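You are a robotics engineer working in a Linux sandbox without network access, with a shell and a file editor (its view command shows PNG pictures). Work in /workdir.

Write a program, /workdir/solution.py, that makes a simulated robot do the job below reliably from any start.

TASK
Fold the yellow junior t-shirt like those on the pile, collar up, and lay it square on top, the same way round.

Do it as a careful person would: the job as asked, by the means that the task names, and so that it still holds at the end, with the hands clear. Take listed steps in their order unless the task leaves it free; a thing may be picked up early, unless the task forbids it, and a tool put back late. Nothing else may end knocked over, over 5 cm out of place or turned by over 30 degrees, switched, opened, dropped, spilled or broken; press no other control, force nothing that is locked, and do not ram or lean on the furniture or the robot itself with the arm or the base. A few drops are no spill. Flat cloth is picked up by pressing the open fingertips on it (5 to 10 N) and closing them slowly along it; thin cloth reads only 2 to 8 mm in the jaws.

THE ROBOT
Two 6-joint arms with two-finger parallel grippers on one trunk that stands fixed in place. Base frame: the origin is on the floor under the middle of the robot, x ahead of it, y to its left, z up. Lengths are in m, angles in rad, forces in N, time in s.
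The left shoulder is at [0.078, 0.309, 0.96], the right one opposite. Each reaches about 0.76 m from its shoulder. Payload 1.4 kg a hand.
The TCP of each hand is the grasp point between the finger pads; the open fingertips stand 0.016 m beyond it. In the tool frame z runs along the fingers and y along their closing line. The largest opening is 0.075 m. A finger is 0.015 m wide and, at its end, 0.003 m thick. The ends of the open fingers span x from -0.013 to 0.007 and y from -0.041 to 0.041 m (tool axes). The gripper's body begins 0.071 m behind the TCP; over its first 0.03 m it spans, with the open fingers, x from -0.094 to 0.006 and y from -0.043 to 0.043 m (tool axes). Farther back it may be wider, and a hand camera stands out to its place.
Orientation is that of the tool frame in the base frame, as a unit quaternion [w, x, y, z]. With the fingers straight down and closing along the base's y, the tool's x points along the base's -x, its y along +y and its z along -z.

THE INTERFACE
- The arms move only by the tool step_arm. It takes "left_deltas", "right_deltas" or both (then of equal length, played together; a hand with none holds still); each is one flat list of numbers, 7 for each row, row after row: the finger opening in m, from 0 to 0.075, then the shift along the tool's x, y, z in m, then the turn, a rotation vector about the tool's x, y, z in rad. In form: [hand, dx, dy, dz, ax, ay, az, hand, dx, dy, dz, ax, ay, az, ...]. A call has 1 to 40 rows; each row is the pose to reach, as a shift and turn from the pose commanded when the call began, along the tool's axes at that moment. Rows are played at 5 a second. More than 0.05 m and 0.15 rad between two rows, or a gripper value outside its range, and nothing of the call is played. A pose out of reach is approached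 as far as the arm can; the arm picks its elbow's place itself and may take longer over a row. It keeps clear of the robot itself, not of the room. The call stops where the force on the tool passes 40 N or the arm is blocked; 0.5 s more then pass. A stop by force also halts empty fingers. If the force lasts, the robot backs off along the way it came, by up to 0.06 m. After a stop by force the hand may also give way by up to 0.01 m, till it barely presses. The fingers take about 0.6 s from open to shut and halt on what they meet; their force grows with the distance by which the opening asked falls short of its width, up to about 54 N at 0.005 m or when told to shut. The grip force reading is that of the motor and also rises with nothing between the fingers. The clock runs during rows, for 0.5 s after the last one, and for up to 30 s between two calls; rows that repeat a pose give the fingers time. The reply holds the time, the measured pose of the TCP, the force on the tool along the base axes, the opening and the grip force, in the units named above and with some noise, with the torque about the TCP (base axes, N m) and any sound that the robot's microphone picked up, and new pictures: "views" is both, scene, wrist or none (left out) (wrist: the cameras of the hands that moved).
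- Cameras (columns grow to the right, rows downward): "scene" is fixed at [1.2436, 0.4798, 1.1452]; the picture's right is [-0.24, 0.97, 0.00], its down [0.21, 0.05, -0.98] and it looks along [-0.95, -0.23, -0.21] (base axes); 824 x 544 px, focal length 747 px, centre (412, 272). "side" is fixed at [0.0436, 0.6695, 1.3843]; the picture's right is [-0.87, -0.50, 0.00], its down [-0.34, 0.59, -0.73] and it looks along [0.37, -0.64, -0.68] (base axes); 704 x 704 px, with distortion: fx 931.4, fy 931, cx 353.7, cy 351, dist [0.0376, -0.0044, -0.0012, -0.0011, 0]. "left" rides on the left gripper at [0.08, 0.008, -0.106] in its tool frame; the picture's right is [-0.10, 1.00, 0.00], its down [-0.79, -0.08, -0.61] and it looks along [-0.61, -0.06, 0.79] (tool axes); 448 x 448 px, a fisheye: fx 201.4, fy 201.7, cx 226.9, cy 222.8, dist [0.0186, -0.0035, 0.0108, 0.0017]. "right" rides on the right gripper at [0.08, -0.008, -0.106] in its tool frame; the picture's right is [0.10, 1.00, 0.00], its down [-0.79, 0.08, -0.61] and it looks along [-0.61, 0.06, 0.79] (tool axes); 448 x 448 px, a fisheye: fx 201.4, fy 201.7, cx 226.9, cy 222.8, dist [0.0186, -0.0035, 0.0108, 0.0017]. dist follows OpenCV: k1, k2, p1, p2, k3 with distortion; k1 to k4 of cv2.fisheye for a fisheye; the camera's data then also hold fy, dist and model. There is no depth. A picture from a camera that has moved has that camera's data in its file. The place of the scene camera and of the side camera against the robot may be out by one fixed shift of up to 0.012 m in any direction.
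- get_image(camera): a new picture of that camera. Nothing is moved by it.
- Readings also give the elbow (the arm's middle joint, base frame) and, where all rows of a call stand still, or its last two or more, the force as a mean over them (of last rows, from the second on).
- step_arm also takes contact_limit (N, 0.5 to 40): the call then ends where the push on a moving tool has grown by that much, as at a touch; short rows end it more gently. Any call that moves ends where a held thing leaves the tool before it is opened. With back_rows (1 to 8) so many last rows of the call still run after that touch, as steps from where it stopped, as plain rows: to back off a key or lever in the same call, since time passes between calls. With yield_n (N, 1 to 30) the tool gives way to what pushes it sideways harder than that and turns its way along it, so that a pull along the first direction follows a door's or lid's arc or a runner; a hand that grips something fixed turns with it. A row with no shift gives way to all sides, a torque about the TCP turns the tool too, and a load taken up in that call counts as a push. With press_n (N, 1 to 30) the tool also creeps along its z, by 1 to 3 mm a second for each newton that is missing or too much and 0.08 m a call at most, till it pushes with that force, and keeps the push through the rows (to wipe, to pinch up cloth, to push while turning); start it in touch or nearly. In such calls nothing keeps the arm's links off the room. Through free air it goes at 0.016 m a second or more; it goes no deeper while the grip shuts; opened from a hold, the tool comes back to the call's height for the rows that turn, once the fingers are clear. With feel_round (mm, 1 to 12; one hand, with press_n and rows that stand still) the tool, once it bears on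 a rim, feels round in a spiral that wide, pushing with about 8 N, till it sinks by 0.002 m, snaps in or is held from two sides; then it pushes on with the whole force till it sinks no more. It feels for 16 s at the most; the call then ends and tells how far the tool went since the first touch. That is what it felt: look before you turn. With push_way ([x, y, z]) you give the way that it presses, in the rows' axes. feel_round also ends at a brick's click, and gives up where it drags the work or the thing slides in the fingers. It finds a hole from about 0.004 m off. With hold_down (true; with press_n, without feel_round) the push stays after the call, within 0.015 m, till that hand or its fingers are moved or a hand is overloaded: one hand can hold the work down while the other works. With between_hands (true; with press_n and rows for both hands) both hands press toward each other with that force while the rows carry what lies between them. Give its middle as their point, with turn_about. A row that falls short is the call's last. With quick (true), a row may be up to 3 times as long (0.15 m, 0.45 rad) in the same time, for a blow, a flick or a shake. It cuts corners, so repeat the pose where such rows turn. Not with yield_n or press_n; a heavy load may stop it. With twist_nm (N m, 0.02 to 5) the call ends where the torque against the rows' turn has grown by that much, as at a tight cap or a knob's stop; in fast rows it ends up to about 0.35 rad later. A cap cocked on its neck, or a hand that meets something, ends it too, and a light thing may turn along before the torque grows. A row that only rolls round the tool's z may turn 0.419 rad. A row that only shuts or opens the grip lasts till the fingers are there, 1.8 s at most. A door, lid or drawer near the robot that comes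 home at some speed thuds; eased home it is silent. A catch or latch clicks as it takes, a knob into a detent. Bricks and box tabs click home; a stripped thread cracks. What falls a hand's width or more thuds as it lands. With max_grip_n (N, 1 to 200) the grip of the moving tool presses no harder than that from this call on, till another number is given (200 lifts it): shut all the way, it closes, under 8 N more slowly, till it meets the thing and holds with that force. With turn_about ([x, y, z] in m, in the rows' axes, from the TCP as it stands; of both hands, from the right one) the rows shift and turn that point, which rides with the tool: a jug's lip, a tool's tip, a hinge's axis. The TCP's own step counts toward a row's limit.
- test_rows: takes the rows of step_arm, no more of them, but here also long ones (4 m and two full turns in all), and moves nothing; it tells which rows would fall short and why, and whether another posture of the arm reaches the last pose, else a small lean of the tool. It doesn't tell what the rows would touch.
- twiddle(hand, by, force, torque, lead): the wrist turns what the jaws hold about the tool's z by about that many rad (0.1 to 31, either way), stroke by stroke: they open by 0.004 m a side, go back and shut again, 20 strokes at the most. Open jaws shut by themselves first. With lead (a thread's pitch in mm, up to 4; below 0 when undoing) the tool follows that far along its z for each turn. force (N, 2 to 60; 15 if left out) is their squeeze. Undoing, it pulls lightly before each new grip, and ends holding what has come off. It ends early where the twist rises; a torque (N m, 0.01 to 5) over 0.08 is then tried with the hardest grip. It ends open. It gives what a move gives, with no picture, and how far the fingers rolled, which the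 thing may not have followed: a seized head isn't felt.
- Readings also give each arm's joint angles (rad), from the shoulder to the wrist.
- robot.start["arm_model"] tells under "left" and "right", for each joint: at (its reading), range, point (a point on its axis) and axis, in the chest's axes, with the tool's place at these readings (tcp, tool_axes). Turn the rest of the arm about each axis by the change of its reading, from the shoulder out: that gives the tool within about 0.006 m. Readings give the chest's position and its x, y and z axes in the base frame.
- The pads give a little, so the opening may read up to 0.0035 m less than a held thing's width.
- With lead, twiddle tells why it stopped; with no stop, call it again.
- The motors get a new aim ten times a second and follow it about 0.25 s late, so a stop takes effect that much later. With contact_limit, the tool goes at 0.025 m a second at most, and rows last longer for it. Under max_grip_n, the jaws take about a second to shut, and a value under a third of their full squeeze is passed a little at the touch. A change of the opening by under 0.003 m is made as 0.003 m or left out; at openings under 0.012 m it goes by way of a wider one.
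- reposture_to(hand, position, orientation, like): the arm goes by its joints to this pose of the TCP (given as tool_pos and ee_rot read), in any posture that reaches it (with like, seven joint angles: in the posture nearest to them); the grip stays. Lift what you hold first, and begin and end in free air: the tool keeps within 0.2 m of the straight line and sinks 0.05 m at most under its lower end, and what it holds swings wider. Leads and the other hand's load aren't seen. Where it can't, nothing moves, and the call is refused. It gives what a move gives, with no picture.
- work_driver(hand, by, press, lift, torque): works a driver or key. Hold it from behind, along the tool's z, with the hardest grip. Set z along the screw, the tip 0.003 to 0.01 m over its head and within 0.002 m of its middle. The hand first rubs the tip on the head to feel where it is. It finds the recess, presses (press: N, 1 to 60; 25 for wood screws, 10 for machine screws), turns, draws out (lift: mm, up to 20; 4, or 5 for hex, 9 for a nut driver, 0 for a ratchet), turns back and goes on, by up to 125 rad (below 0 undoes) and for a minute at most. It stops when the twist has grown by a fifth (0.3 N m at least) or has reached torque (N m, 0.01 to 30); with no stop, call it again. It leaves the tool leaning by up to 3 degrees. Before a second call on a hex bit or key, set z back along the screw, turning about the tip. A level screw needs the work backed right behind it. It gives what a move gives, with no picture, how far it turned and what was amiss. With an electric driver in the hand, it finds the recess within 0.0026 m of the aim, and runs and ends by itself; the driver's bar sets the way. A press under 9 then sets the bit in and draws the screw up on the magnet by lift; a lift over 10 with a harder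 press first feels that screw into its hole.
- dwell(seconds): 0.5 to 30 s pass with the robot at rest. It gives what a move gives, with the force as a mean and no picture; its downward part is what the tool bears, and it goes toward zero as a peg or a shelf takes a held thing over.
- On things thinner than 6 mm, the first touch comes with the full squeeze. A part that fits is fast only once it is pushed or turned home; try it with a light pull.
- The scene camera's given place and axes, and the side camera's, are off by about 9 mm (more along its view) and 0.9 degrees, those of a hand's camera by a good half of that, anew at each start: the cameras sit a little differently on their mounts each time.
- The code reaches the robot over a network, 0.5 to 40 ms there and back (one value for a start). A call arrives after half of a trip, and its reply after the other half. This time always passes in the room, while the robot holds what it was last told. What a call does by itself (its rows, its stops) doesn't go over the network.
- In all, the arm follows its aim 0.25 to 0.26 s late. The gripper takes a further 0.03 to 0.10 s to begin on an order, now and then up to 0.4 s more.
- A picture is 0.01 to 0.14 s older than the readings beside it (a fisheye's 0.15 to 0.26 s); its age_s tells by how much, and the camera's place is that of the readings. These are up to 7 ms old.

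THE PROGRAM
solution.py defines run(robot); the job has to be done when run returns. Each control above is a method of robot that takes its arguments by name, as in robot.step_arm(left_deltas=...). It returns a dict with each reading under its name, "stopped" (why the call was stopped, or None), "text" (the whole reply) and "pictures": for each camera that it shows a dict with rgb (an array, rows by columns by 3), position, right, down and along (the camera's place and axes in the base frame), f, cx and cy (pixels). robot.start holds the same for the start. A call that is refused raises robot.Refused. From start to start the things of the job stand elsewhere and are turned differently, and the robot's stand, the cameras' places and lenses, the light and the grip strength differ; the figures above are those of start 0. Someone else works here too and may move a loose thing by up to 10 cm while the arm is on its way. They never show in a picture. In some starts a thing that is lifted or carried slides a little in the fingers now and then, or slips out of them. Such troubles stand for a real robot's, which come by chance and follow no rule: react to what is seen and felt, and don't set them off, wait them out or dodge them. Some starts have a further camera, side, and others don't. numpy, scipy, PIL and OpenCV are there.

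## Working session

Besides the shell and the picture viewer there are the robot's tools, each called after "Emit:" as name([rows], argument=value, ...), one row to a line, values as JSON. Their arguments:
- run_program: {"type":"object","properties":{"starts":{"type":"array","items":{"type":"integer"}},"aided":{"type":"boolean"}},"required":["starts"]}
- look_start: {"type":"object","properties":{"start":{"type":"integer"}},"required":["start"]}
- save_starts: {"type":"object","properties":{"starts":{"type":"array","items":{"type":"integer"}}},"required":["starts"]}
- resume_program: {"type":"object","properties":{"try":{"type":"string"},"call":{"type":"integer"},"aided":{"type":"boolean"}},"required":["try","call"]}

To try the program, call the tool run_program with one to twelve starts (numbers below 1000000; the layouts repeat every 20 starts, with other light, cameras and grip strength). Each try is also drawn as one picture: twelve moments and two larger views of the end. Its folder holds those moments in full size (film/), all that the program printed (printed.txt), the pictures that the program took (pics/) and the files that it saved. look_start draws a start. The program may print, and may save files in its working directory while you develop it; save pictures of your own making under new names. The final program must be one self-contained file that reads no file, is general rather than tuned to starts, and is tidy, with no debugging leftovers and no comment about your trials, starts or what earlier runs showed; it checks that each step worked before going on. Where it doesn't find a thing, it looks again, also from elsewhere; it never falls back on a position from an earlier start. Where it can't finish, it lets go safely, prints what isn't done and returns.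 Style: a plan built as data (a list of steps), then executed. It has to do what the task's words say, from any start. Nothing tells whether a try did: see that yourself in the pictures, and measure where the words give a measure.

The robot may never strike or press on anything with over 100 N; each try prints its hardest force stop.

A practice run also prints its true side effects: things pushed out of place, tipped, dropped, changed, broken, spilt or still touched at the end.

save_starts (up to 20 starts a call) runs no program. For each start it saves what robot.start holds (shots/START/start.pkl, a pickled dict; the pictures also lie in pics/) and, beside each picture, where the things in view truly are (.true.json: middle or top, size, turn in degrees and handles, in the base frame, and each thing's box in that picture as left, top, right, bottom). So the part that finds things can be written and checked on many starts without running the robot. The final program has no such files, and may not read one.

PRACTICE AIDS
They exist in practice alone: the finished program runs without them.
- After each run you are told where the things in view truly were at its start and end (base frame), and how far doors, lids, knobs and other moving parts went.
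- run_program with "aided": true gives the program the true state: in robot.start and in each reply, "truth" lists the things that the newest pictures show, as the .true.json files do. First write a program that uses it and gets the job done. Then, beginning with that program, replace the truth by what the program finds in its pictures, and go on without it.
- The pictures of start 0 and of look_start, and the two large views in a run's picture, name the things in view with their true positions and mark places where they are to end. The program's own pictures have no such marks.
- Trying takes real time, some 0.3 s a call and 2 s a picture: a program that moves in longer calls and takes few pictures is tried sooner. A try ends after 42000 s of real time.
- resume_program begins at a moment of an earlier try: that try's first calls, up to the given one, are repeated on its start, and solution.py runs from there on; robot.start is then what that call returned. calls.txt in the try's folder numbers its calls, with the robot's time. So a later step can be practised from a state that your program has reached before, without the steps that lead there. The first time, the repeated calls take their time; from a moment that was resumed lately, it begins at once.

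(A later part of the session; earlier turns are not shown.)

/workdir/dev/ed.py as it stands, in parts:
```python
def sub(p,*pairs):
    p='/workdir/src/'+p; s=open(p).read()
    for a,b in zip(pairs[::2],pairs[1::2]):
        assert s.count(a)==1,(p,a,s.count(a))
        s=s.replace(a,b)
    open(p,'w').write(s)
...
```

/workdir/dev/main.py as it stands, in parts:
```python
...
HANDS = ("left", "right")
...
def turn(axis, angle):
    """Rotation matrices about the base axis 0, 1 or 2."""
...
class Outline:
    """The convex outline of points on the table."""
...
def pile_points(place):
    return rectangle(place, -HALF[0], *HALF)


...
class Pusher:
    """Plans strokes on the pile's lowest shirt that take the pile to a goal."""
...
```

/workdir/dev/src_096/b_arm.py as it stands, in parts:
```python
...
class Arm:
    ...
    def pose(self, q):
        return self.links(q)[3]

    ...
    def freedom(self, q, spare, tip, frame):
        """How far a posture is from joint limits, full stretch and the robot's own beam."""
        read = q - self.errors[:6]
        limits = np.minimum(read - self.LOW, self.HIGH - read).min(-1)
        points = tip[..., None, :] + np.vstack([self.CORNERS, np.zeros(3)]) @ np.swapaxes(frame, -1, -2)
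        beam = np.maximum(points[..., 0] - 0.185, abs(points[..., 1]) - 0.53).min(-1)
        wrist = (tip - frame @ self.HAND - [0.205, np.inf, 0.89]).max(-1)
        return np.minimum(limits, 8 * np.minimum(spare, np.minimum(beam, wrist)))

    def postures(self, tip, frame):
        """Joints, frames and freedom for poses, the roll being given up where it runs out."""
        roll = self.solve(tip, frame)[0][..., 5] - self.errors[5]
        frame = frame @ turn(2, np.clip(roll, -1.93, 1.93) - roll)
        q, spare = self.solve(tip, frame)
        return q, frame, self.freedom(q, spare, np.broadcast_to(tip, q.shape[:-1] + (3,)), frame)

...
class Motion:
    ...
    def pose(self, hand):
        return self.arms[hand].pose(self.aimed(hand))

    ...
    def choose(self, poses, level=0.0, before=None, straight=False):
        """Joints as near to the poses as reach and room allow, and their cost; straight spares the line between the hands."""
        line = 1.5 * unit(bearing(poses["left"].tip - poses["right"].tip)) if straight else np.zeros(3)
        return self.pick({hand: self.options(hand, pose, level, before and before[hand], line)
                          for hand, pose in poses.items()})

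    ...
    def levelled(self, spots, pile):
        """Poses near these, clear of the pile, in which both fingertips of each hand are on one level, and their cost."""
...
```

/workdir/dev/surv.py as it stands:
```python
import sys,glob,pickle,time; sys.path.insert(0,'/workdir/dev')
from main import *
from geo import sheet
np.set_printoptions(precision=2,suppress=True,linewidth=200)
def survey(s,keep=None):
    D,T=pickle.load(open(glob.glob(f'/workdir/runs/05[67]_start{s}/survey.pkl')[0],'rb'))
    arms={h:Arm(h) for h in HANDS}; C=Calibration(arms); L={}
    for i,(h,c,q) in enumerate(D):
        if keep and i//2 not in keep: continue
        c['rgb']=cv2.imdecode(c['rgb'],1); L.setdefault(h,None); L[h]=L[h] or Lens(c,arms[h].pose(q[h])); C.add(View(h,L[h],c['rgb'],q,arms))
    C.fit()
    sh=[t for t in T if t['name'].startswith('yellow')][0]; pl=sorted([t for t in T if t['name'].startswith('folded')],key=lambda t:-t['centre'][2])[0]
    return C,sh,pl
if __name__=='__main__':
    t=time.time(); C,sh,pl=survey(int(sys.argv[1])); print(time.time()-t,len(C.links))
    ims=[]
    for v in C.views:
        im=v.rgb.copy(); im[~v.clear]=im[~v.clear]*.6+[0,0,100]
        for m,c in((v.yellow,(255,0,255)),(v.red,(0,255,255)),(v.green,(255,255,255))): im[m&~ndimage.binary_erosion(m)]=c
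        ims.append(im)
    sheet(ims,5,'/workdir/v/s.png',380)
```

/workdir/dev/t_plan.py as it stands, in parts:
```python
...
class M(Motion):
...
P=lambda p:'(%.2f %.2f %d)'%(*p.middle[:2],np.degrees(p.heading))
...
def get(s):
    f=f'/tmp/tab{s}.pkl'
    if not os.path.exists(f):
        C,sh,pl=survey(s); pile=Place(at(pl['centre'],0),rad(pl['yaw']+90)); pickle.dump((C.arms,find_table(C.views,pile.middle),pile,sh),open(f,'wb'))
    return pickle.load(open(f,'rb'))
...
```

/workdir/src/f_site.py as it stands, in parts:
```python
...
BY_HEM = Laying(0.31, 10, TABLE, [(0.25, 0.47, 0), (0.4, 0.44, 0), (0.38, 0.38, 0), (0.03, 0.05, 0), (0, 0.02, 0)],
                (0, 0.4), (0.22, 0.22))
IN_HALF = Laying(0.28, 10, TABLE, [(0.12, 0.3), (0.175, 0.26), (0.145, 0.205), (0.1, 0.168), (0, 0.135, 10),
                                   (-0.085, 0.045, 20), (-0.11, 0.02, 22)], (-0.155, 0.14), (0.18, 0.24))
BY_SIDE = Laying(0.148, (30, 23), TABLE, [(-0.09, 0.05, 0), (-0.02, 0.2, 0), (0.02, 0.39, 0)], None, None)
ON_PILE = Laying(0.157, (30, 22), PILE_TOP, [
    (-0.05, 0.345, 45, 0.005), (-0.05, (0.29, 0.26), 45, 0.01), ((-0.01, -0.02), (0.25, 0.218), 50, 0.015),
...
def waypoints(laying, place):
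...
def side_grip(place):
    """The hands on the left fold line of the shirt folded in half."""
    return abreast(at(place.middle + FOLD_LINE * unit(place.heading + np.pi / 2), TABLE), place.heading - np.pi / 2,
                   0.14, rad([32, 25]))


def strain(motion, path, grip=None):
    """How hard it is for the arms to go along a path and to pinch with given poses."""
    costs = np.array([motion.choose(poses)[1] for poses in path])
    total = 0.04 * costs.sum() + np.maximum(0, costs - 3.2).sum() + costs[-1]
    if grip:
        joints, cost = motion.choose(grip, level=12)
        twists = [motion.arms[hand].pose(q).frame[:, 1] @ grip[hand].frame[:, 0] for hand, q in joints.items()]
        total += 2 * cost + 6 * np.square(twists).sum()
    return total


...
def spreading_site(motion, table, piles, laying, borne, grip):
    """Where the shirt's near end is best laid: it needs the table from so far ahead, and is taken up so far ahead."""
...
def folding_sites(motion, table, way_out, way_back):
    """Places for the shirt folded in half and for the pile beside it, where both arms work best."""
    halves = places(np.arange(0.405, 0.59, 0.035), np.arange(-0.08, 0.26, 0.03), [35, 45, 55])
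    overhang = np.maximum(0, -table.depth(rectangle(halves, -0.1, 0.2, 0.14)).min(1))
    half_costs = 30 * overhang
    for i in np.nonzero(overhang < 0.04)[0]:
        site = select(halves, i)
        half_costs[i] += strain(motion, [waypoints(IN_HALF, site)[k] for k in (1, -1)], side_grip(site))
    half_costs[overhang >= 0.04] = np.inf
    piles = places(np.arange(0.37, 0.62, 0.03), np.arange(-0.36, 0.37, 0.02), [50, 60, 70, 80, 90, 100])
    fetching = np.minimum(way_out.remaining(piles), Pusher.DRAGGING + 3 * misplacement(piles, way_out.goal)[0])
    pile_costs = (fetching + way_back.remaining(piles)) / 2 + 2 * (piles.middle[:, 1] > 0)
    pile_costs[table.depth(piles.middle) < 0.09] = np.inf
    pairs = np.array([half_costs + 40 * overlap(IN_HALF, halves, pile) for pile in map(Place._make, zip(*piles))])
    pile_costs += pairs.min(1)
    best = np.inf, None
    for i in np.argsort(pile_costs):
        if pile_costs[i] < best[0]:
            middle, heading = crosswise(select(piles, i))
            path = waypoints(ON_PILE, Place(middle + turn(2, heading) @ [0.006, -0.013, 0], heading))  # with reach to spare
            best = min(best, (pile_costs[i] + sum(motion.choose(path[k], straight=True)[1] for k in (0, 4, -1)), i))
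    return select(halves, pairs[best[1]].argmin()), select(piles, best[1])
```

```bash
cd /workdir; cat src/c_view.py; cat dev/build.py dev/devrun.py
```

```text
# ---------------------------------------------------------------- the hand cameras

class Lens:
    """A hand camera: its fisheye and where it rides on the hand."""

    JAWS = 0.015  # pictures are taken at this opening
    # The outline of the own gripper in the picture.
    GRIPPER = np.array([[200, 187], [250, 187], [264, 214], [305, 258], [318, 295], [345, 315], [347, 358],
                        [305, 380], [310, 448], [150, 448], [155, 382], [116, 358], [114, 318], [140, 292],
                        [150, 258], [188, 215]])

    def __init__(self, picture, hand):
        self.centre, self.focal = np.array([picture["cx"], picture["cy"]]), np.array([picture["f"], picture["fy"]])
        self.distortion = [*picture["dist"][::-1], 1]
        axes = Rotation.from_matrix(np.column_stack([picture[k] for k in ("right", "down", "along")])).as_matrix()
        self.mount = Pose((picture["position"] - hand.tip) @ hand.frame, hand.frame.T @ axes)
        self.sight = self.rays(np.indices(picture["rgb"].shape[:2])[::-1].transpose(1, 2, 0))
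        self.clear = cv2.fillPoly((self.sight[..., 2] > np.cos(1.09)).astype(np.uint8), [self.GRIPPER], 0)

    def bend(self, angle):
        return angle * np.polyval(self.distortion, angle ** 2)

    def rays(self, pixels):
        """Unit rays in the camera's axes."""
        flat = (pixels - self.centre) / self.focal
        seen = length(flat)[..., None] + 1e-12
        angles = np.linspace(0, 1.4, 400)
        angle = np.interp(seen, self.bend(angles), angles)
        return np.concatenate([np.sin(angle) * flat / seen, np.cos(angle)], -1)

    def pixels(self, rays):
        radius = length(rays[..., :2])[..., None] + 1e-12
        angle = np.minimum(np.arctan2(radius, rays[..., 2:]), 1.6)
        return self.bend(angle) * rays[..., :2] / radius * self.focal + self.centre

    def vantages(self, arm, points, over):
        """Postures for a look at the points from above a spot, with the cost of each."""
        shifts = np.arange(-0.15, 0.16, 0.05)
        yaw, tilt, x, y, z = combinations(rad(np.arange(-90, 91, 30)), rad(np.arange(-15, 61, 15)),
                                          shifts, shifts, [1.04, 1.09, 1.14])
        heading = bearing(over - arm.base)
        places = at(over, 0) + np.column_stack([x, y, z])
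        frames = downward(heading + yaw, tilt, heading)
        tips = places - frames @ self.mount.tip
        q, _, freedom = arm.postures(tips, frames)
        pixels = self.pixels((points - places[:, None]) @ frames @ self.mount.frame)
        depth = cv2.distanceTransform(np.pad(self.clear, 1), cv2.DIST_L2, 3)[1:-1, 1:-1]
        shown = np.minimum(1, cv2.remap(depth, pixels.astype(np.float32), None, cv2.INTER_LINEAR) / 20).mean(1)
        fault = 40 * np.maximum(0, 0.15 - freedom) + 100 * np.maximum(0, TRAVEL - tips[:, 2])
        return q, 3 * (1 - shown) + 12 * (x ** 2 + y ** 2) + z - 1 + 0.02 * yaw ** 2 + fault


class View:
    """A picture from a hand camera, with the camera's true place."""

    def __init__(self, hand, lens, rgb, readings, arms):
        self.hand, self.lens, self.rgb, self.q = hand, lens, rgb, readings[hand]
        self.weight = arms[hand].weight(self.q)
        tip, frame = arms[hand].pose(self.q)
        self.position, self.axes = tip + frame @ lens.mount.tip, frame @ lens.mount.frame
        self.clear = self.unobstructed(readings, arms)
        self.yellow, self.red, self.green = self.colours()

    def pixels(self, points):
        return self.lens.pixels((points - self.position) @ self.axes)

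    def sample(self, image, points):
        """The image's values where the points (a grid of them) appear."""
        return cv2.remap(image.astype(np.float32), self.pixels(points).astype(np.float32), None, cv2.INTER_LINEAR)

    def ground(self, pixels, z):
        """The points at height z that the pixels show."""
        rays = self.lens.rays(np.asarray(pixels, float)) @ self.axes.T
        return self.position + rays * (z - self.position[2]) / np.minimum(rays[..., 2:], -1e-3)

    def unobstructed(self, readings, arms):
        """The pixels that show neither the lens's rim nor the robot's arms."""
        clear = self.lens.clear > 0
        arm, q = arms[other(self.hand)], readings[other(self.hand)]
        for centre, radius in zip(arm.balls(q + arm.errors[:6]), Arm.BALLS[:, 4] + 0.025):
            local = (centre - self.position) @ self.axes
            distance = np.linalg.norm(local)
            clear &= self.lens.sight @ local < np.sqrt(max(distance ** 2 - radius ** 2, 0))
        return clear

    def colours(self):
        """Masks of the shirts and of the red and the green of their print, with the colour cast taken out."""
        rgb = cv2.GaussianBlur(self.rgb, (0, 0), 0.7).astype(np.float32) + 4
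        below = self.clear & (self.lens.sight @ self.axes[2] < -0.4)
        pale = below & (rgb.min(-1) > 0.7 * rgb.max(-1))
        grey = np.median(rgb[pale], axis=0) if pale.sum() > 500 else np.full(3, 128.0)
        red, green, blue = np.moveaxis(rgb / grey, -1, 0)
        strongest = np.maximum(red, green)
        limit = np.where(rgb.max(-1) > 250, 0.85, 0.62)
        yellow = self.clear & (strongest > 0.16) & ((blue < limit * strongest) | (red < 0.88 * green))
        holes, _ = ndimage.label(ndimage.binary_fill_holes(yellow) & ~yellow)
        yellow |= (np.bincount(holes.ravel()) < 200)[holes]
        inner = ndimage.binary_erosion(yellow)
        tone = np.log(red / green)
        tone -= np.median(tone[inner & below]) if (inner & below).sum() > 500 else 0.18
        return yellow, inner & (tone > 0.27), inner & (tone < -0.19)

    def landmarks(self):
        """Rays and descriptors of landmarks, and whether each belongs to the room rather than a shirt."""
        grey = cv2.createCLAHE(2, (4, 4)).apply(cv2.cvtColor(self.rgb, cv2.COLOR_RGB2GRAY))
        points, looks = cv2.SIFT_create(700, contrastThreshold=0.02).detectAndCompute(grey, self.clear.astype(np.uint8))
        pixels = np.array([point.pt for point in points]).reshape(-1, 2) - 0.25
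        looks = np.sqrt(looks / looks.sum(1, keepdims=True)) if points else np.zeros((0, 128))
        near_cloth = ndimage.binary_dilation(self.yellow, iterations=8)
        return self.lens.rays(pixels), looks, ~near_cloth[tuple(pixels.astype(int).T[::-1])]


def shared_landmarks(first, second, landmarks):
    """Pairs of rays under which two views see the same landmarks."""
    (rays, looks, _), (other_rays, other_looks, _) = landmarks[first], landmarks[second]
    if min(len(rays), len(other_rays)) < 6:
        return np.zeros((0, 2, 3))
    likeness = looks @ other_looks.T
    index, partner = np.arange(len(likeness)), likeness.argmax(1)
    mutual = likeness.argmax(0)[partner] == index
    best = likeness[index, partner]
    likeness[index, partner] = 0
    pairs = np.stack([rays, other_rays[partner]], 1)
    baseline = second.position - first.position
    miss = (np.cross(baseline, pairs[:, 0] @ first.axes.T) * (pairs[:, 1] @ second.axes.T)).sum(1)
    good = mutual & (1 - best < 0.55 * (1 - likeness.max(1))) & (abs(miss) < 0.16 * length(baseline))
    return pairs[good][:50] if good.sum() >= 6 and length(baseline) > 0.04 else pairs[:0]


def fingertip_ray(views):
    """The ray to the point between the fingertips, which stay dark in all pictures of one camera."""
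    left, top = 186, 170
    lit = np.percentile([view.rgb[top:top + 62, left:left + 80].max(-1) for view in views], 80, axis=0)
    lit = cv2.resize(lit, None, fx=4, fy=4, interpolation=cv2.INTER_CUBIC)
    labels, count = ndimage.label(lit < (np.percentile(lit[-50:], 20) + np.percentile(lit[:100], 25)) / 2)
    if count < 2:
        return None
    ends = []
    for label in np.argsort(np.bincount(labels.ravel())[1:])[-2:] + 1:
        rows, columns = np.nonzero(labels == label)
        ends.append([columns[rows < rows.min() + 16].mean(), rows.min()])
    ends = (np.array(ends) + 0.5) / 4 - 0.5 + [left, top]
    return views[0].lens.rays(ends.mean(0)) if 18 < abs(ends[0, 0] - ends[1, 0]) < 34 else None


class Calibration:
    """Finds the arms' errors from landmarks that several pictures share."""

    EDGE = np.array([0.010, 0.0, 0.0])  # the fingertips' edge that the camera sees, from their middle

    def __init__(self, arms):
        self.arms = arms
        self.views = []
        self.landmarks = {}
        self.links = np.zeros((0, 2), int)
        self.rays = np.zeros((0, 2, 3))
        self.fingertips = {}
        self.ties = []

    def forget_shirts(self):
        """Drop the landmarks on the shirts, which may have moved since."""
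        self.landmarks = {view: [part[marks[2]] for part in marks] for view, marks in self.landmarks.items()}

    def add(self, view):
        self.landmarks[view] = view.landmarks()
        for number, earlier in enumerate(self.views):
            pairs = shared_landmarks(earlier, view, self.landmarks)
            self.rays = np.concatenate([self.rays, pairs])
            self.links = np.concatenate([self.links, np.tile([number, len(self.views)], (len(pairs), 1))])
        self.views.append(view)

    def tie(self, views, pixels, z):
        """Note that these pixels all show one point on the level z."""
        if len(views) > 1:
            self.ties.append(([self.views.index(view) for view in views],
                              np.array([view.lens.rays(pixel) for view, pixel in zip(views, pixels)]), z))

    def cameras(self, errors, views):
        """Places and axes of the cameras under these errors, and how far the fingertips are misread."""
        places, axes, offsets = np.zeros((len(views), 3)), np.zeros((len(views), 3, 3)), np.zeros((len(views), 3))
        for hand, own in zip(HANDS, errors.reshape(2, -1)):
            index = [i for i, view in enumerate(views) if view.hand == hand]
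            if index:
                q, weight = np.array([views[i].q for i in index]), np.array([views[i].weight for i in index])
                mount = views[index[0]].lens.mount
                tip, tool = self.arms[hand].pose(q + own[:6] + own[6:12] * weight)
                places[index] = tip + tool @ (mount.tip + own[15:18]) + own[18:] - self.arms[hand].errors[18:]
                axes[index] = tool @ spin(own[12:15]) @ mount.frame
                offsets[index] = tip + own[18:] - self.arms[hand].pose(q).tip
        return places, axes, offsets

    def misses(self, places, axes):
        """By what angle each pair of rays fails to meet."""
        rays = np.einsum("nkij,nkj->nki", axes[self.links], self.rays)
        normals = np.cross((places[self.links[:, 1]] - places[self.links[:, 0]])[:, None], rays)
        return (normals[:, 0] * rays[:, 1]).sum(1) / np.sqrt((normals ** 2).sum((1, 2)) + 1e-9)

    def tie_misses(self, places, axes):
        """By what angles the rays to each tied point pass it."""
        misses = [np.zeros(0)]
        for index, rays, z in self.ties:
            rays = np.einsum("nij,nj->ni", axes[index], rays)
            ranges = (z - places[index, 2:]) / rays[:, 2:]
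            point = np.average(places[index] + ranges * rays, axis=0, weights=ranges[:, 0] ** -4)
            misses.append((np.cross(rays, point - places[index]) / ranges).ravel())
        return np.concatenate(misses)

    def fingertip_misses(self, errors):
        """By how far each camera's ray to its own fingertips passes them."""
        misses = []
        for hand, own in zip(HANDS, errors.reshape(2, -1)):
            mount, ray = self.fingertips[hand]
            if ray is not None:
                misses.extend(np.cross(spin(own[12:15]) @ mount.frame @ ray, self.EDGE - mount.tip - own[15:18]))
        return np.array(misses)

    def fit(self, tolerances=(0.06, 0.03, 0.015, 0.008, 0.006, 0.005, 0.005)):
        usual, spread = np.tile(Arm.USUAL, 2), np.tile(Arm.SPREAD, 2)
        for hand in HANDS:
            if hand not in self.fingertips:
                views = [view for view in self.views if view.hand == hand]
                self.fingertips[hand] = views[0].lens.mount, fingertip_ray(views)

        def residuals(errors):
            places, axes, offsets = self.cameras(errors, self.views)
            return np.r_[self.misses(places, axes) / 0.005, self.tie_misses(places, axes) / 0.002,
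                         offsets.ravel() / 0.004 / np.sqrt(len(offsets)),
                         self.fingertip_misses(errors) / 0.0007, (errors - usual) / spread]

        errors = np.concatenate([self.arms[hand].errors for hand in HANDS])
        matched = len(self.links)
        tied = matched + sum(rays.size for _, rays, _ in self.ties)
        for tolerance in tolerances:
            now = residuals(errors)
            slopes = np.array([residuals(errors + 1e-4 * step) - now for step in np.diag(spread)]) / 1e-4
            trust = np.ones(len(now))
            trust[:matched] = (1 + (now[:matched] * 0.005 / tolerance) ** 2) ** -2
            trust[matched:tied] = 1 / (1 + abs(now[matched:tied]) * 0.002 / tolerance)
            errors = errors - spread * np.linalg.solve((slopes * trust) @ slopes.T, (slopes * trust) @ now)
        for hand, own in zip(HANDS, errors.reshape(2, -1)):
            self.arms[hand].errors = own
        self.place(self.views)

    def place(self, views):
        errors = np.concatenate([self.arms[hand].errors for hand in HANDS])
        for view, position, axes, _ in zip(views, *self.cameras(errors, views)):
            view.position, view.axes = position, axes
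"""join src/*.py into dev/main.py (with dev hooks) and dev/final.py (without)"""
import glob,re
s='\n\n'.join(open(f).read() for f in sorted(glob.glob('/workdir/src/*.py')))
open('/workdir/dev/main.py','w').write(s.replace("    number = 0\n    while number","    while number"))
s=s.replace('  # DEV\n\n\ndef execute','  # DEV\ndef execute')
s=''.join(l for l in s.splitlines(True) if not re.search(r'# DEV|(self|job)\.(log|hook)\(',l))
s=re.sub(r'(class \w+:\n)\n',r'\1',s)
open('/workdir/dev/final.py','w').write(s)
"""dev only: checkpoints and logging around the job"""
import sys,os,glob,pickle,copyreg,time,traceback; sys.path.insert(0,'/workdir/dev')
import main
from main import *
from spy import Spy,log
np.set_printoptions(precision=3,suppress=True,linewidth=200)
def P(p): return '(%.3f %.3f %.0f)'%(*p.middle[:2],np.degrees(wrap(p.heading)))
def truth(job):
    T=job.motion.robot.truth or []
    sh=[t for t in T if t['name'].startswith('yellow')]; pl=sorted([t for t in T if t['name'].startswith('folded')],key=lambda t:-t['centre'][2])
    return (sh[0] if sh else None),(Place(at(pl[0]['centre'],0),rad(pl[0]['yaw']+90)) if pl else None)
class Pk(pickle.Pickler):
    def __init__(s,f,keep): super().__init__(f); s.keep=keep
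    def reducer_override(s,o):
        if isinstance(o,Spy): return (type(None),())
        if isinstance(o,View) and not any(o is k for k in s.keep): return (copyreg._reconstructor,(View,object,None),{k:v for k,v in o.__dict__.items() if k not in('rgb','clear','yellow','red','green')})
        return NotImplemented
def key(r): return '%.1f_%.3f_%.3f'%(r['clock'],r['left_tool_pos'][0],r['right_tool_pos'][1])
def save(job,tag,extra=None,keep=8):
    r=job.motion.reply; job.motion.reply={k:v for k,v in r.items() if k!='pictures'}
    with open(f'ck_{tag}_{key(r)}.pkl','wb') as f: Pk(f,job.calibration.views[-keep:]).dump((job,extra,job.motion.robot.n,job.motion.robot.truth))
    job.motion.reply=r; log(f'== CK {tag} call {job.motion.robot.n} t={r["clock"]}')
def start(robot):
    spy=Spy(robot)
    if robot.start['clock']==0: return Job(spy),None
    s=os.getcwd().split('_start')[1]; c=[]
    for f in glob.glob(f'/workdir/runs/*_start{s}/ck_*.pkl'):
        t,x,y=map(float,f[:-4].split('_')[-3:]); c.append((abs(t-robot.start['clock'])*.002+abs(x-robot.start['left_tool_pos'][0])+abs(y-robot.start['right_tool_pos'][1]),-os.path.getmtime(f),f))
    d,_,f=min(c); job,extra,spy.n,_=pickle.load(open(f,'rb')); log('resumed',f,d)
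    job.motion.robot=spy; job.motion.reply=robot.start
    return job,extra
def load(run,tag):
    f=sorted(glob.glob(f'/workdir/runs/{run}/ck_{tag}_*.pkl'),key=os.path.getmtime)[-1]; job,extra,n,T=pickle.load(open(f,'rb'))
    class R: truth=T
    for a in job.arms.values():
        if len(a.errors)==18: a.errors=np.r_[a.errors,0,0,0]; a.nominal_base=a.__dict__.pop('base')
    job.motion.robot=R; return job,extra
def L(job): return [(*t['centre'][:2],(t['yaw']+270)%360-180) for t in sorted([t for t in job.motion.robot.truth if t['name'].startswith('folded')],key=lambda t:-t['centre'][2])]
def layers(job): return ' '.join('(%.3f %.3f %.0f)'%l for l in L(job))

def brief(job):
    sh,_=truth(job)
    return 'open %.2f hem %s sleeves %s neck %s'%(sh['lies_open'],*[np.array(sh['own_corners'])[k:k+2].tolist() for k in(0,2)],sh['neck'])+' corners %s top %s'%(sh['corners'],sh['top_z']) if sh else '-'
def hook(job,tag):
    if tag=='hang': job.motion.robot.get_image(camera='scene')
    elif tag=='setback': job.motion.robot.get_image(camera='scene'); return
    elif tag=='pushed': log('  pile',P(job.pile),'true',layers(job)); return
    else: log('  truth',brief(job),'pile',P(job.pile),layers(job))
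    job.count=getattr(job,'count',0)+1; save(job,tag+(str(job.count) if tag=='hang' else ''),keep=4)
Job.log=Motion.log=staticmethod(log); Job.hook=hook

def steps(job,*names):
    try:
        for n in names: log('>>',n); getattr(job,n)()
        log('>> done')
    except Exception as e:
        log('>> FAILED',repr(e),traceback.format_exc()[-600:])
    import resource; log('mem',resource.getrusage(0).ru_maxrss//1024,'cpu',round(time.process_time()))
def number(): return int(os.getcwd().split('_start')[1].split('_')[0])

def go(job,first=0):
    job.__dict__.setdefault('failures',0)
    try: execute(job,first); log('>> done')
    except Exception as e: log('>> CRASH',repr(e),traceback.format_exc()[-900:])
    log('  final',brief(job),layers(job))

def snap(m):
    for c in HANDS: m.robot.get_image(camera=c)
def closeups():
    take,lg=Job.take,Motion.let_go
    def take2(s,*a,**k): take(s,*a,**k); snap(s.motion)
    def let_go(m,hands,*a): snap(m); lg(m,hands,*a); snap(m)
    Job.take=take2; Motion.let_go=let_go

def lay(job,path,film=False,speed=.11,width=.16,lean=20,**kw):
    """from the 'hang' checkpoint of the last fold"""
    m=job.motion; mid=(m.pose('left').tip+m.pose('right').tip)/2; u=unit(job.pile.heading)
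    goal=Place(job.pile.middle+((mid-job.pile.middle)@u)*u,job.pile.heading)
    W=[waypoints(Laying(width,lean,PILE_TOP,[p[:3]],(0,0),0),crosswise(Place(goal.middle+(p[3] if len(p)>3 else 0)*u,goal.heading)))[0] for p in path]
    for part in ([[w] for w in W] if film else [W]):
        job.carry(part,speed=speed,exact=True,**kw)
        if film:
            m.robot.get_image(camera='scene')
            log('   at',*[np.round((m.arms[h].pose(m.reached(h)).tip-at(job.pile.middle,PILE_TOP))@turn(2,job.pile.heading-np.pi/2),3) for h in HANDS],*[np.round(np.degrees(np.arcsin(m.pose(h).frame[:,2]@unit(job.pile.heading-np.pi/2)))) for h in HANDS])
    m.let_go(HANDS,.025); job.middle,job.top_print=job.pile.middle,(np.zeros(3),0.); job.inspect()
def runno(): return int(os.path.basename(os.getcwd()).split('_')[0])
def report(m,paths):
    for h,(p,f) in paths.items():
        w=bearing(p.tip[1]-p.tip[0]); T=[t for t in m.trace if t[0]==h]; e=np.array([t[1]-t[2] for t in T])
        W=bearing(np.array([f[max(1,min(k,5))] for k in range(7)])) if len(paths)==1 else np.full(7,w)
        ends=Pusher.FINGERTIPS@p.frame[3].T; lead=ends[(ends@unit(W[3])).argmax()]; z=p.frame[3][:,2]; I=lambda v:np.round(np.asarray(v)).astype(int).tolist()
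        log('    how',dict(z=I(e[:6,2]*1e3),al=I((e*unit(W)).sum(1)[:6]*1e3),lead=I((lead[2]-ends[:,2].min())*1e3),tilt=I(np.degrees(np.arctan2(z@unit(W[3]),-z[2]))),lean=I(np.degrees(np.arctan2(z@unit(W[3]+np.pi/2),-z[2]))),cam=I(np.degrees(wrap(bearing(-p.frame[3][:,0]*-1)-W[3]))),end=I(T[5][1][:2]*1e3)))
Motion.report=report
```

```bash
cd /workdir/dev; cat t_plan.py; cat t_grip.py; cat t_lay2.py; cat ed.py; nproc; free -g; df -h /workdir | tail -1
```

```text
from surv import *
class M(Motion):
    def __init__(s,arms): s.arms=arms; s.aim={h:arms[h].parked for h in HANDS}
P=lambda p:'(%.2f %.2f %d)'%(*p.middle[:2],np.degrees(p.heading))
import os
def get(s):
    f=f'/tmp/tab{s}.pkl'
    if not os.path.exists(f):
        C,sh,pl=survey(s); pile=Place(at(pl['centre'],0),rad(pl['yaw']+90)); pickle.dump((C.arms,find_table(C.views,pile.middle),pile,sh),open(f,'wb'))
    return pickle.load(open(f,'rb'))
def sim(pu,p):
    L=[]
    for k in range(14):
        r=pu.next_stroke(p)
        if r is None: break
        st,h,(po,f)=r; z=po.frame[2][:,2]; L.append('%s%d:%d/%d'%(h[0],st.face,st.distance*1e3,np.degrees(np.arctan2(z@unit(bearing(f[2])),-z[2])))); p=pushed(p,st)
    d,an=misplacement(p,pu.goal); return f'{" ".join(L)} left {d:.3f} {np.degrees(an):.0f}',p
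if __name__=='__main__':
  for s in map(int,sys.argv[1:]):
    arms,T,pile,sh=get(s); m=M(arms)
    t=time.time(); pu=Pusher(arms,T,pile,Pusher.LADEN); po=Pusher(arms,T,pile,Pusher.BARE,outward=True); t0=time.time()-t; t=time.time(); A,B=folding_sites(m,T,po,pu); c=[float(q.remaining(Place(B.middle[None],B.heading[None]))[0]) for q in(po,pu)]; t=time.time()-t
    S1=spreading_site(m,T,[pile],BY_SLEEVES,-.02,.02); S2=spreading_site(m,T,[pile,B],BY_HEM,.08,.19)
    print(f'{s} pile {P(pile)} S1 {P(S1)} S2 {P(S2)} A {P(A)} B {P(B)} cost {c[0]:.2f} {c[1]:.2f} {t0:.0f}+{t:.0f}s')
    pb=Pusher(arms,T,B,Pusher.BARE); c=pb.remaining(select(pile,None))[0]; o,p=sim(pb,pile._replace(middle=(g:=pb.drag_goal(pile)))); o='%.2f %s '%(c,g)+o; print('    out',o,'| back',sim(pu,p)[0],flush=True)
from devrun import *
import re
for d in sorted(sum([glob.glob(f'/workdir/runs/{int(r):03d}_start*') for r in sys.argv[1:]],[])):
    run=os.path.basename(d)
    if not glob.glob(d+'/ck_laid*'): continue
    job,_=load(run,'print'); m=job.motion; t=open(d+'/log.txt').read()
    a=re.findall(r'half Place\(middle=array\(\[(.*?)\]\), heading=np.float64\((.*?)\)\)',t)[-1]; seen=Place(np.array(eval('['+a[0]+']')),float(a[1])); edge=float(re.findall(r'edge (\S+)',t)[-1])
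    held=Place(seen.middle+(edge+.091)*unit(seen.heading),seen.heading); want=side_grip(held)
    if run<'096': want=abreast(at(held.middle+FOLD_LINE*unit(held.heading+np.pi/2),TABLE),held.heading-np.pi/2,.14,rad(25))
    spots,c=m.levelled(want,Outline(pile_points(job.pile))); Rm=turn(2,seen.heading-np.pi/2); s=run+' c %.2f'%c
    for h in HANDS:
        fr=spots[h].frame; z=fr[:,2]@Rm; y=fr[:,1]@Rm
        s+='  %s tilt %3.0f lean %3.0f twist %3.0f'%(h[0],np.degrees(np.arctan2(z[0],-z[2])),np.degrees(np.arcsin(z[1])),np.degrees(np.arctan(y[1]/y[0])))
    f=sorted(glob.glob(d+'/ck_hang*.pkl'),key=os.path.getmtime)[-1]; j,_,n,T=pickle.load(open(f,'rb')); m=j.motion
    print(s,' hang dist %.3f tension %.4f dz %.3f'%(length(m.tip('left')-m.tip('right')),m.tension(),m.height('left')-m.height('right')),re.findall(r'took (.*)',t)[-1])
from t_plan import *
np.set_printoptions(precision=3,suppress=True,linewidth=200)
arms,T,pile,sh=get(10); m=M(arms)
for a in sys.argv[1:]:
    x,y,hd=eval(a); B=Place(np.array([x,y,0]),rad(hd)); u=unit(B.heading); goal=Place(B.middle-.006*u,B.heading); print(a)
    before=None; Rm=turn(2,B.heading-np.pi/2); S={h:'' for h in HANDS}
    for w in waypoints(ON_PILE,crosswise(goal)):
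        q,c=m.choose(w,before=before,straight=True); before=q
        for h in HANDS:
            tip,fr=m.arms[h].pose(q[h]); z=fr[:,2]@Rm; l=fr@(u@w[h].frame)@Rm
            S[h]+=' | %3.0f %3.0f %3.0f'%(np.degrees(np.arctan2(z[0],-z[2])),*np.degrees(l[[0,2]]))
    for h in HANDS: print('  ',h[0],S[h])
def sub(p,*pairs):
    p='/workdir/src/'+p; s=open(p).read()
    for a,b in zip(pairs[::2],pairs[1::2]):
        assert s.count(a)==1,(p,a,s.count(a))
        s=s.replace(a,b)
    open(p,'w').write(s)
def between(p,a,b,new):
    p='/workdir/src/'+p; s=open(p).read(); assert s.count(a)==1,(a,s.count(a)); i=s.index(a); j=s.index(b,i+1) if b else len(s)
    open(p,'w').write(s[:i]+new+s[j:])
2
               total        used        free      shared  buff/cache   available
Mem:               3           0           2           0           0           3
Swap:              0           0           0
/dev/vda        252G   25G   58G  30% /
```

```bash
cd /workdir/dev; python3 build.py; PYTHONPATH=. python3 t_grip.py 95 96; PYTHONPATH=. python3 t_plan.py 4 6 18 10 14
```

```text
Traceback (most recent call last):
  File "/workdir/dev/t_grip.py", line 1, in <module>
    from devrun import *
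  File "/workdir/dev/devrun.py", line 3, in <module>
    import main
  File "/workdir/dev/main.py", line 5, in <module>
    import cv2
ModuleNotFoundError: No module named 'cv2'
Traceback (most recent call last):
  File "/workdir/dev/t_plan.py", line 1, in <module>
    from surv import *
  File "/workdir/dev/surv.py", line 2, in <module>
    from main import *
  File "/workdir/dev/main.py", line 5, in <module>
    import cv2
ModuleNotFoundError: No module named 'cv2'
```

```bash
cd /workdir/dev; cat > /tmp/e1.py <<'E'
from ed import *
sub('b_arm.py',
"        limits = np.minimum(read - self.LOW, self.HIGH - read).min(-1)\n",
"        limits = (np.minimum(read - self.LOW, self.HIGH - read) * [1, 1, 1, 1, 1, 2]).min(-1)\n",
"np.clip(roll, -1.93, 1.93)","np.clip(roll, -2, 2)")
sub('f_site.py',"0.14, rad([32, 25]))","0.14, rad([24, 28]))",
"6 * np.square(twists).sum()","30 * np.square(twists).sum()",
"[35, 45, 55])","[45, 55, 65, 75])")
E
python3 /tmp/e1.py 2>&1 || PYTHONPATH=.:$PYTHONPATH python3 /tmp/e1.py; python3 build.py
cat > t_tw.py <<'E'
from t_plan import *
for s in map(int,sys.argv[1:]):
    arms,T,pile,sh=get(s); m=M(arms)
    pu=Pusher(arms,T,pile,Pusher.LADEN); po=Pusher(arms,T,pile,Pusher.BARE,outward=True); A,B=folding_sites(m,T,po,pu)
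    S2=spreading_site(m,T,[pile,B],BY_HEM,.08,.19)
    spots,c=m.levelled(side_grip(A),Outline(pile_points(B))); Rm=turn(2,A.heading-np.pi/2); o=f'{s} pile {P(pile)} S2 {P(S2)} A {P(A)} B {P(B)} c {c:.2f}'
    for h in HANDS:
        fr=spots[h].frame; z=fr[:,2]@Rm; y=fr[:,1]@Rm
        o+='  %s tilt %3.0f lean %3.0f twist %3.0f'%(h[0],np.degrees(np.arctan2(z[0],-z[2])),np.degrees(np.arcsin(z[1])),np.degrees(np.arctan(y[1]/y[0])))
    print(o); o='     half:'; Rm=turn(2,A.heading)
    for w in [waypoints(IN_HALF,A)[k] for k in (1,4,-1)]:
        q,c=m.choose(w); o+=' || %.2f'%c
        for h in HANDS:
            fr=arms[h].pose(q[h]).frame; z=fr[:,2]@Rm; y=fr[:,1]@Rm
            o+=' %s %3.0f %3.0f %3.0f'%(h[0],np.degrees(np.arctan2(z[0],-z[2])),np.degrees(np.arcsin(z[1])),np.degrees(np.arctan(y[1]/y[0])))
    print(o,flush=True)
E
python3 t_tw.py 4 6 18 10 14 3 0
```

```text
Traceback (most recent call last):
  File "/tmp/e1.py", line 1, in <module>
    from ed import *
ModuleNotFoundError: No module named 'ed'
4 pile (0.69 -0.09 50) S2 (0.28 0.32 -14) A (0.41 0.13 75) B (0.61 -0.18 100) c 0.01  l tilt   0 lean -24 twist   0  r tilt   1 lean  32 twist  -0
     half: || 1.79 l  -0 -10   0 r  73 -12  38 || 0.28 l   7   7  -3 r  29  -3  -9 || 0.39 l  16  19 -10 r  22  10 -24
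6 pile (0.69 0.01 31) S2 (0.28 0.32 -14) A (0.41 0.16 65) B (0.58 -0.16 100) c 0.00  l tilt   0 lean -24 twist   2  r tilt   0 lean  28 twist  -0
     half: || 2.89 l  -0 -10   0 r  89 -10  76 || 0.19 l   1   1  -1 r  28   2   0 || 0.52 l  23  27 -14 r  19  12 -10
18 pile (0.64 -0.13 71) S2 (0.28 0.24 0) A (0.44 0.13 65) B (0.61 -0.18 100) c 0.01  l tilt   0 lean -24 twist   0  r tilt   0 lean  32 twist  -0
     half: || 2.46 l  -0 -10  -0 r  85  -7  68 || 0.16 l  10 -10   0 r  24  -6  -1 || 0.19 l  13  10  -6 r  22  10 -15
10 pile (0.43 -0.31 -2) S2 (0.28 0.16 0) A (0.48 0.07 65) B (0.43 -0.24 59) c 0.03  l tilt   1 lean -32 twist   0  r tilt   0 lean  28 twist  -0
     half: || 2.36 l  -0 -10   0 r  83 -18  53 || 0.18 l  10 -10   0 r  30  -3 -14 || 0.03 l  16  -3  -2 r  22  10 -28
14 pile (0.29 -0.42 13) S2 (0.28 0.12 0) A (0.48 0.07 65) B (0.40 -0.26 90) c 0.01  l tilt  -0 lean -24 twist   0  r tilt   1 lean  32 twist  -0
     half: || 2.17 l   0 -10  -0 r  79 -18  45 || 0.18 l  10 -10   0 r  29  -3 -12 || 0.03 l  16  -3  -2 r  22  10 -26
3 pile (0.51 -0.53 -12) S2 (0.28 0.12 0) A (0.51 0.01 65) B (0.43 -0.28 70) c 0.00  l tilt   0 lean -24 twist   0  r tilt   0 lean  28 twist  -0
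     half: || 2.36 l   0 -10   0 r  82 -24  50 || 0.24 l  10 -10   0 r  31  -7 -13 || 0.00 l  22 -10   0 r  22  10 -29
0 pile (0.54 0.17 55) S2 (0.31 -0.20 29) A (0.55 0.01 45) B (0.40 0.30 100) c 0.02  l tilt   4 lean -22 twist   5  r tilt   0 lean  32 twist  -0
     half: || 2.48 l  13 -26   2 r  85 -10  65 || 0.12 l  10 -10   0 r  28   2   0 || 0.00 l  22 -10  -0 r  22  10 -10
```

```bash
cd /workdir/dev; cp ed.py /tmp/; cat > /tmp/e1.py <<'E'
from ed import *
sub('f_site.py',"    half_costs = 30 * overhang\n","    half_costs = 30 * overhang + 20 * (halves.heading - rad(52)) ** 2\n")
E
python3 /tmp/e1.py; python3 build.py; python3 t_tw.py 4 6 18 10 14 3 1 2 5 7
```

```text
4 pile (0.69 -0.09 50) S2 (0.28 0.32 -14) A (0.41 0.13 55) B (0.61 -0.18 100) c 0.01  l tilt   4 lean -22 twist   5  r tilt   0 lean  28 twist  -0
     half: || 1.41 l  -0 -10   0 r  66  -3  19 || 0.04 l   8  -2  -1 r  18   8   1 || 0.61 l  -5  16  -4 r  29   7   1
6 pile (0.69 0.01 31) S2 (0.28 0.32 -14) A (0.41 0.16 65) B (0.58 -0.16 100) c 0.00  l tilt   0 lean -24 twist   2  r tilt   0 lean  28 twist  -0
     half: || 2.89 l  -0 -10   0 r  89 -10  76 || 0.19 l   1   1  -1 r  28   2   0 || 0.52 l  23  27 -14 r  19  12 -10
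18 pile (0.64 -0.13 71) S2 (0.28 0.24 0) A (0.44 0.13 55) B (0.58 -0.20 100) c 0.01  l tilt   4 lean -22 twist  10  r tilt  -0 lean  32 twist   0
     half: || 1.95 l  -0 -10   0 r  78  -5  42 || 0.08 l  10 -10   0 r  25   5   2 || 0.19 l   8   7  -5 r  22  10  -3
10 pile (0.43 -0.31 -2) S2 (0.28 0.12 0) A (0.48 0.07 55) B (0.43 -0.26 70) c 0.01  l tilt   0 lean -24 twist   1  r tilt   0 lean  32 twist  -0
     half: || 1.95 l  -0 -10   0 r  76 -10  43 || 0.12 l  10 -10   0 r  28   2  -5 || 0.03 l  15  -5  -2 r  22  10 -16
14 pile (0.29 -0.42 13) S2 (0.28 0.12 0) A (0.48 0.07 55) B (0.43 -0.28 80) c 0.01  l tilt   0 lean -24 twist   0  r tilt   0 lean  32 twist  -0
     half: || 1.95 l  -0 -10   0 r  76 -11  45 || 0.12 l  10 -10   0 r  21  -4  -1 || 0.03 l  15  -5  -2 r  22  10 -14
3 pile (0.51 -0.53 -12) S2 (0.28 0.12 0) A (0.48 0.07 55) B (0.46 -0.26 80) c 0.00  l tilt  -0 lean -24 twist  -0  r tilt  -0 lean  28 twist  -0
     half: || 2.15 l  -0 -10   0 r  80 -11  54 || 0.12 l  10 -10   0 r  28   2   2 || 0.03 l  15  -5  -2 r  22  10  -9
1 pile (0.47 -0.47 7) S2 (0.28 0.12 0) A (0.48 0.07 55) B (0.43 -0.28 80) c 0.01  l tilt  -0 lean -24 twist   0  r tilt   0 lean  32 twist  -0
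     half: || 1.78 l   5 -17   0 r  72 -10  37 || 0.08 l  10 -10   0 r  24   3  -1 || 0.03 l  15  -5  -2 r  22  10 -11
2 pile (0.44 -0.32 -24) S2 (0.28 0.08 0) A (0.51 0.04 55) B (0.40 -0.28 90) c 0.01  l tilt   0 lean -24 twist   0  r tilt   1 lean  32 twist  -0
     half: || 1.97 l   4 -17   0 r  76 -14  45 || 0.12 l  10 -10   0 r  27   1  -5 || 0.00 l  22 -10   0 r  22  10 -17
5 pile (0.47 -0.35 12) S2 (0.28 0.12 0) A (0.48 0.07 55) B (0.43 -0.26 70) c 0.01  l tilt   0 lean -24 twist   1  r tilt   0 lean  32 twist  -0
     half: || 1.79 l   2 -13   0 r  74  -4  33 || 0.08 l  10 -10   0 r  24   3  -2 || 0.03 l  15  -5  -2 r  22  10 -12
7 pile (0.56 -0.33 -13) S2 (0.28 0.12 0) A (0.48 0.07 55) B (0.46 -0.26 80) c 0.02  l tilt   0 lean -24 twist   0  r tilt   0 lean  36 twist  -0
     half: || 1.95 l   0 -10   0 r  76 -10  45 || 0.08 l  10 -10  -0 r  24   3  -3 || 0.03 l  15  -5  -2 r  22  10 -13
```

```bash
cd /workdir/dev; cat > /tmp/e1.py <<'E'
from ed import *
sub('f_site.py',"rad([24, 28])","rad([28, 26])","(30, 23)","(28, 23)","(30, 22)","(28, 22)")
E
python3 /tmp/e1.py; python3 build.py; python3 t_tw.py 4 6 18 10 14 | grep -v half; python3 t_lay2.py .43,-.26,70 .46,-.26,80 .61,-.18,100 .58,-.16,100
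```

```text
4 pile (0.69 -0.09 50) S2 (0.28 0.32 -14) A (0.44 0.13 65) B (0.61 -0.18 100) c 0.00  l tilt   0 lean -28 twist   0  r tilt   0 lean  26 twist  -0
6 pile (0.69 0.01 31) S2 (0.28 0.32 -14) A (0.41 0.16 65) B (0.58 -0.16 100) c 0.01  l tilt   4 lean -27 twist   6  r tilt   0 lean  26 twist  -0
18 pile (0.64 -0.13 71) S2 (0.28 0.24 0) A (0.44 0.13 65) B (0.61 -0.18 100) c 0.01  l tilt   0 lean -28 twist   2  r tilt   0 lean  30 twist  -0
10 pile (0.43 -0.31 -2) S2 (0.28 0.12 0) A (0.48 0.04 55) B (0.43 -0.28 70) c 0.01  l tilt   0 lean -28 twist   0  r tilt   0 lean  30 twist  -0
14 pile (0.29 -0.42 13) S2 (0.28 0.12 0) A (0.51 0.04 55) B (0.40 -0.28 80) c 0.00  l tilt   0 lean -28 twist   0  r tilt   0 lean  26 twist  -0
.43,-.26,70
   l  |  49   0  -2 |  41   0   2 |  42   0   4 |  46   0   2 |  54   0  -2 |  46   0   2 |  40   1   6 |  36   0   2 |  40   0   0
   r  |  45   0   0 |  37  -0  -3 |  42  -0  -2 |  46  -0  -1 |  50   0  -0 |  46  -0  -1 |  44  -0  -2 |  47  -0  -2 |  38  -1  -5
.46,-.26,80
   l  |  53   0  -5 |  45  -0  -0 |  46   0   3 |  50   0  -0 |  54   0  -2 |  50   0   0 |  48   0   3 |  47   0   5 |  51   0   3
   r  |  45  -0  -0 |  37  -0  -1 |  42  -0  -1 |  46  -0  -0 |  50   0  -0 |  46  -0  -0 |  44  -0  -1 |  43  -0  -1 |  43  -0  -1
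.61,-.18,100
   l  |  65   1  -7 |  57   0  -1 |  54   0  -3 |  58   0  -5 |  65   0  -2 |  54   0  -3 |  48   0   3 |  48   0   6 |  51   0   3
   r  |  45  -0  -0 |  37   0   1 |  38   0   1 |  50   0  -0 |  66   0  -1 |  50   0   0 |  40   0   1 |  40   0   2 |  43   0   1
.58,-.16,100
   l  |  53   0  -6 |  45   0  -0 |  46   0   3 |  50  -0  -0 |  54   0  -3 |  50   0   0 |  48   0   3 |  51   0   3 |  51   0   3
   r  |  45   0   0 |  37   0   0 |  38   0   0 |  46   0   0 |  58   0  -0 |  46   0   0 |  40   0   1 |  39   0   1 |  43   0   1
```

```bash
cd /workdir/runs; grep -n -E '>>|took|width|CK|flat|half' 096_start203/log.txt | cut -c1-200 | head -60; ls 096_start203 | head -40; cat ../dev/states.py
```

```text
1:>> survey
11:>> open_out
15:== CK heap call 11 t=52.7
21:   took [0.0036, 0.0039]
23:   width 0.196 tension 0.002
25:   width 0.246 tension 0.007
27:   width 0.296 tension 0.004
29:   width 0.346 tension 0.005
31:   width 0.396 tension 0.005
33:   width 0.446 tension 0.021
34:== CK hang2 call 22 t=73.3
39:>> spread
43:== CK hem call 28 t=88.2
50:   took [0.0039, 0.0028]
52:   width 0.218 tension 0.002
54:   width 0.248 tension 0.013
55:== CK hang4 call 36 t=103.6
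60:>> fetch_pile
158:>> fold_in_half
162:== CK print call 108 t=223.2
163:>> SETBACK Crumpled('the print does not show')
165:>> open_out
169:== CK heap call 112 t=228.3
175:   took [0.0039, 0.0028]
177:   width 0.412 tension 0.007
179:   width 0.462 tension 0.016
181:   width 0.512 tension 0.039
182:== CK hang7 call 120 t=244.6
187:>> spread
191:== CK hem call 126 t=260.0
198:   took [0.0031, 0.0022]
200:   width 0.254 tension 0.004
202:   width 0.284 tension 0.014
203:== CK hang9 call 134 t=275.1
208:>> fetch_pile
211:>> fold_in_half
215:== CK print call 142 t=300.7
216:>> SETBACK Crumpled('the print does not show')
218:>> open_out
222:== CK heap call 146 t=307.6
229:   took [0.0031, 0.0034]
231:   width 0.429 tension 0.006
233:   width 0.479 tension 0.007
235:   width 0.529 tension 0.018
236:== CK hang12 call 155 t=325.4
241:>> spread
245:== CK hem call 161 t=340.6
252:   took [0.0028, 0.0022]
254:   width 0.197 tension 0.008
256:   width 0.227 tension 0.023
257:== CK hang14 call 169 t=356.2
262:>> fetch_pile
265:>> fold_in_half
269:== CK print call 177 t=383.9
270:>> SETBACK Crumpled('the print does not show')
272:>> open_out
276:== CK heap call 181 t=391.2
283:   took [0.0042, 0.0031]
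285:   width 0.354 tension 0.002
287:   width 0.404 tension 0.006
calls.txt
ck_hang12_325.4_0.307_-0.225.pkl
ck_hang14_356.2_0.503_-0.037.pkl
ck_hang17_409.0_0.306_-0.201.pkl
ck_hang19_440.4_0.507_-0.063.pkl
ck_hang21_482.8_0.456_0.013.pkl
ck_hang23_540.2_0.381_-0.378.pkl
ck_hang2_73.3_0.320_-0.184.pkl
ck_hang4_103.6_0.516_-0.051.pkl
ck_hang7_244.6_0.310_-0.209.pkl
ck_hang9_275.1_0.504_-0.067.pkl
ck_heap_228.3_0.414_-0.056.pkl
ck_heap_307.6_0.366_-0.045.pkl
ck_heap_391.2_0.375_-0.046.pkl
ck_heap_52.7_0.558_-0.227.pkl
ck_hem_260.0_0.429_-0.017.pkl
ck_hem_340.6_0.429_-0.017.pkl
ck_hem_423.9_0.428_-0.016.pkl
ck_hem_88.2_0.429_-0.018.pkl
ck_laid_564.6_0.336_-0.407.pkl
ck_laid_608.2_0.337_-0.407.pkl
ck_laid_646.9_0.338_-0.407.pkl
ck_print_223.2_0.415_-0.059.pkl
ck_print_300.7_0.366_-0.047.pkl
ck_print_383.9_0.374_-0.048.pkl
ck_print_466.0_0.423_-0.069.pkl
ck_print_514.9_0.458_-0.054.pkl
film
film.png
log.txt
pics
printed.txt
solution.py
#!/usr/bin/env python3
"""states.py size rundir..: top view (robot below) at each heap/hem/print checkpoint"""
from devrun import *
from geo import sheet
from laid import top
ims=[]
for d in sys.argv[2:]:
  for f in sorted([f for t in('heap','hem','print') for f in glob.glob(f'/workdir/runs/{d}/ck_{t}_*.pkl')],key=os.path.getmtime):
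    job,_,n,T=pickle.load(open(f,'rb')); sh=[t for t in T if t['name'].startswith('yellow')][0]; place=Place(job.middle,0)
    v=min(job.calibration.views[-4:],key=lambda v:length(at(v.position-job.middle,0))); im,px=top(v,place,.745,.3)
    for p,c in zip(sh['own_corners'],[(0,0,0),(0,0,0),(255,0,0),(0,0,255)]): cv2.circle(im,px(p),4,c,-1)
    cv2.putText(im,d.split('start')[1]+' '+os.path.basename(f).split('_')[1]+' %d'%n,(5,18),0,.6,(255,255,255),2); ims.append(im)
sheet(ims,5,'/workdir/v/s.png',int(sys.argv[1]))
```

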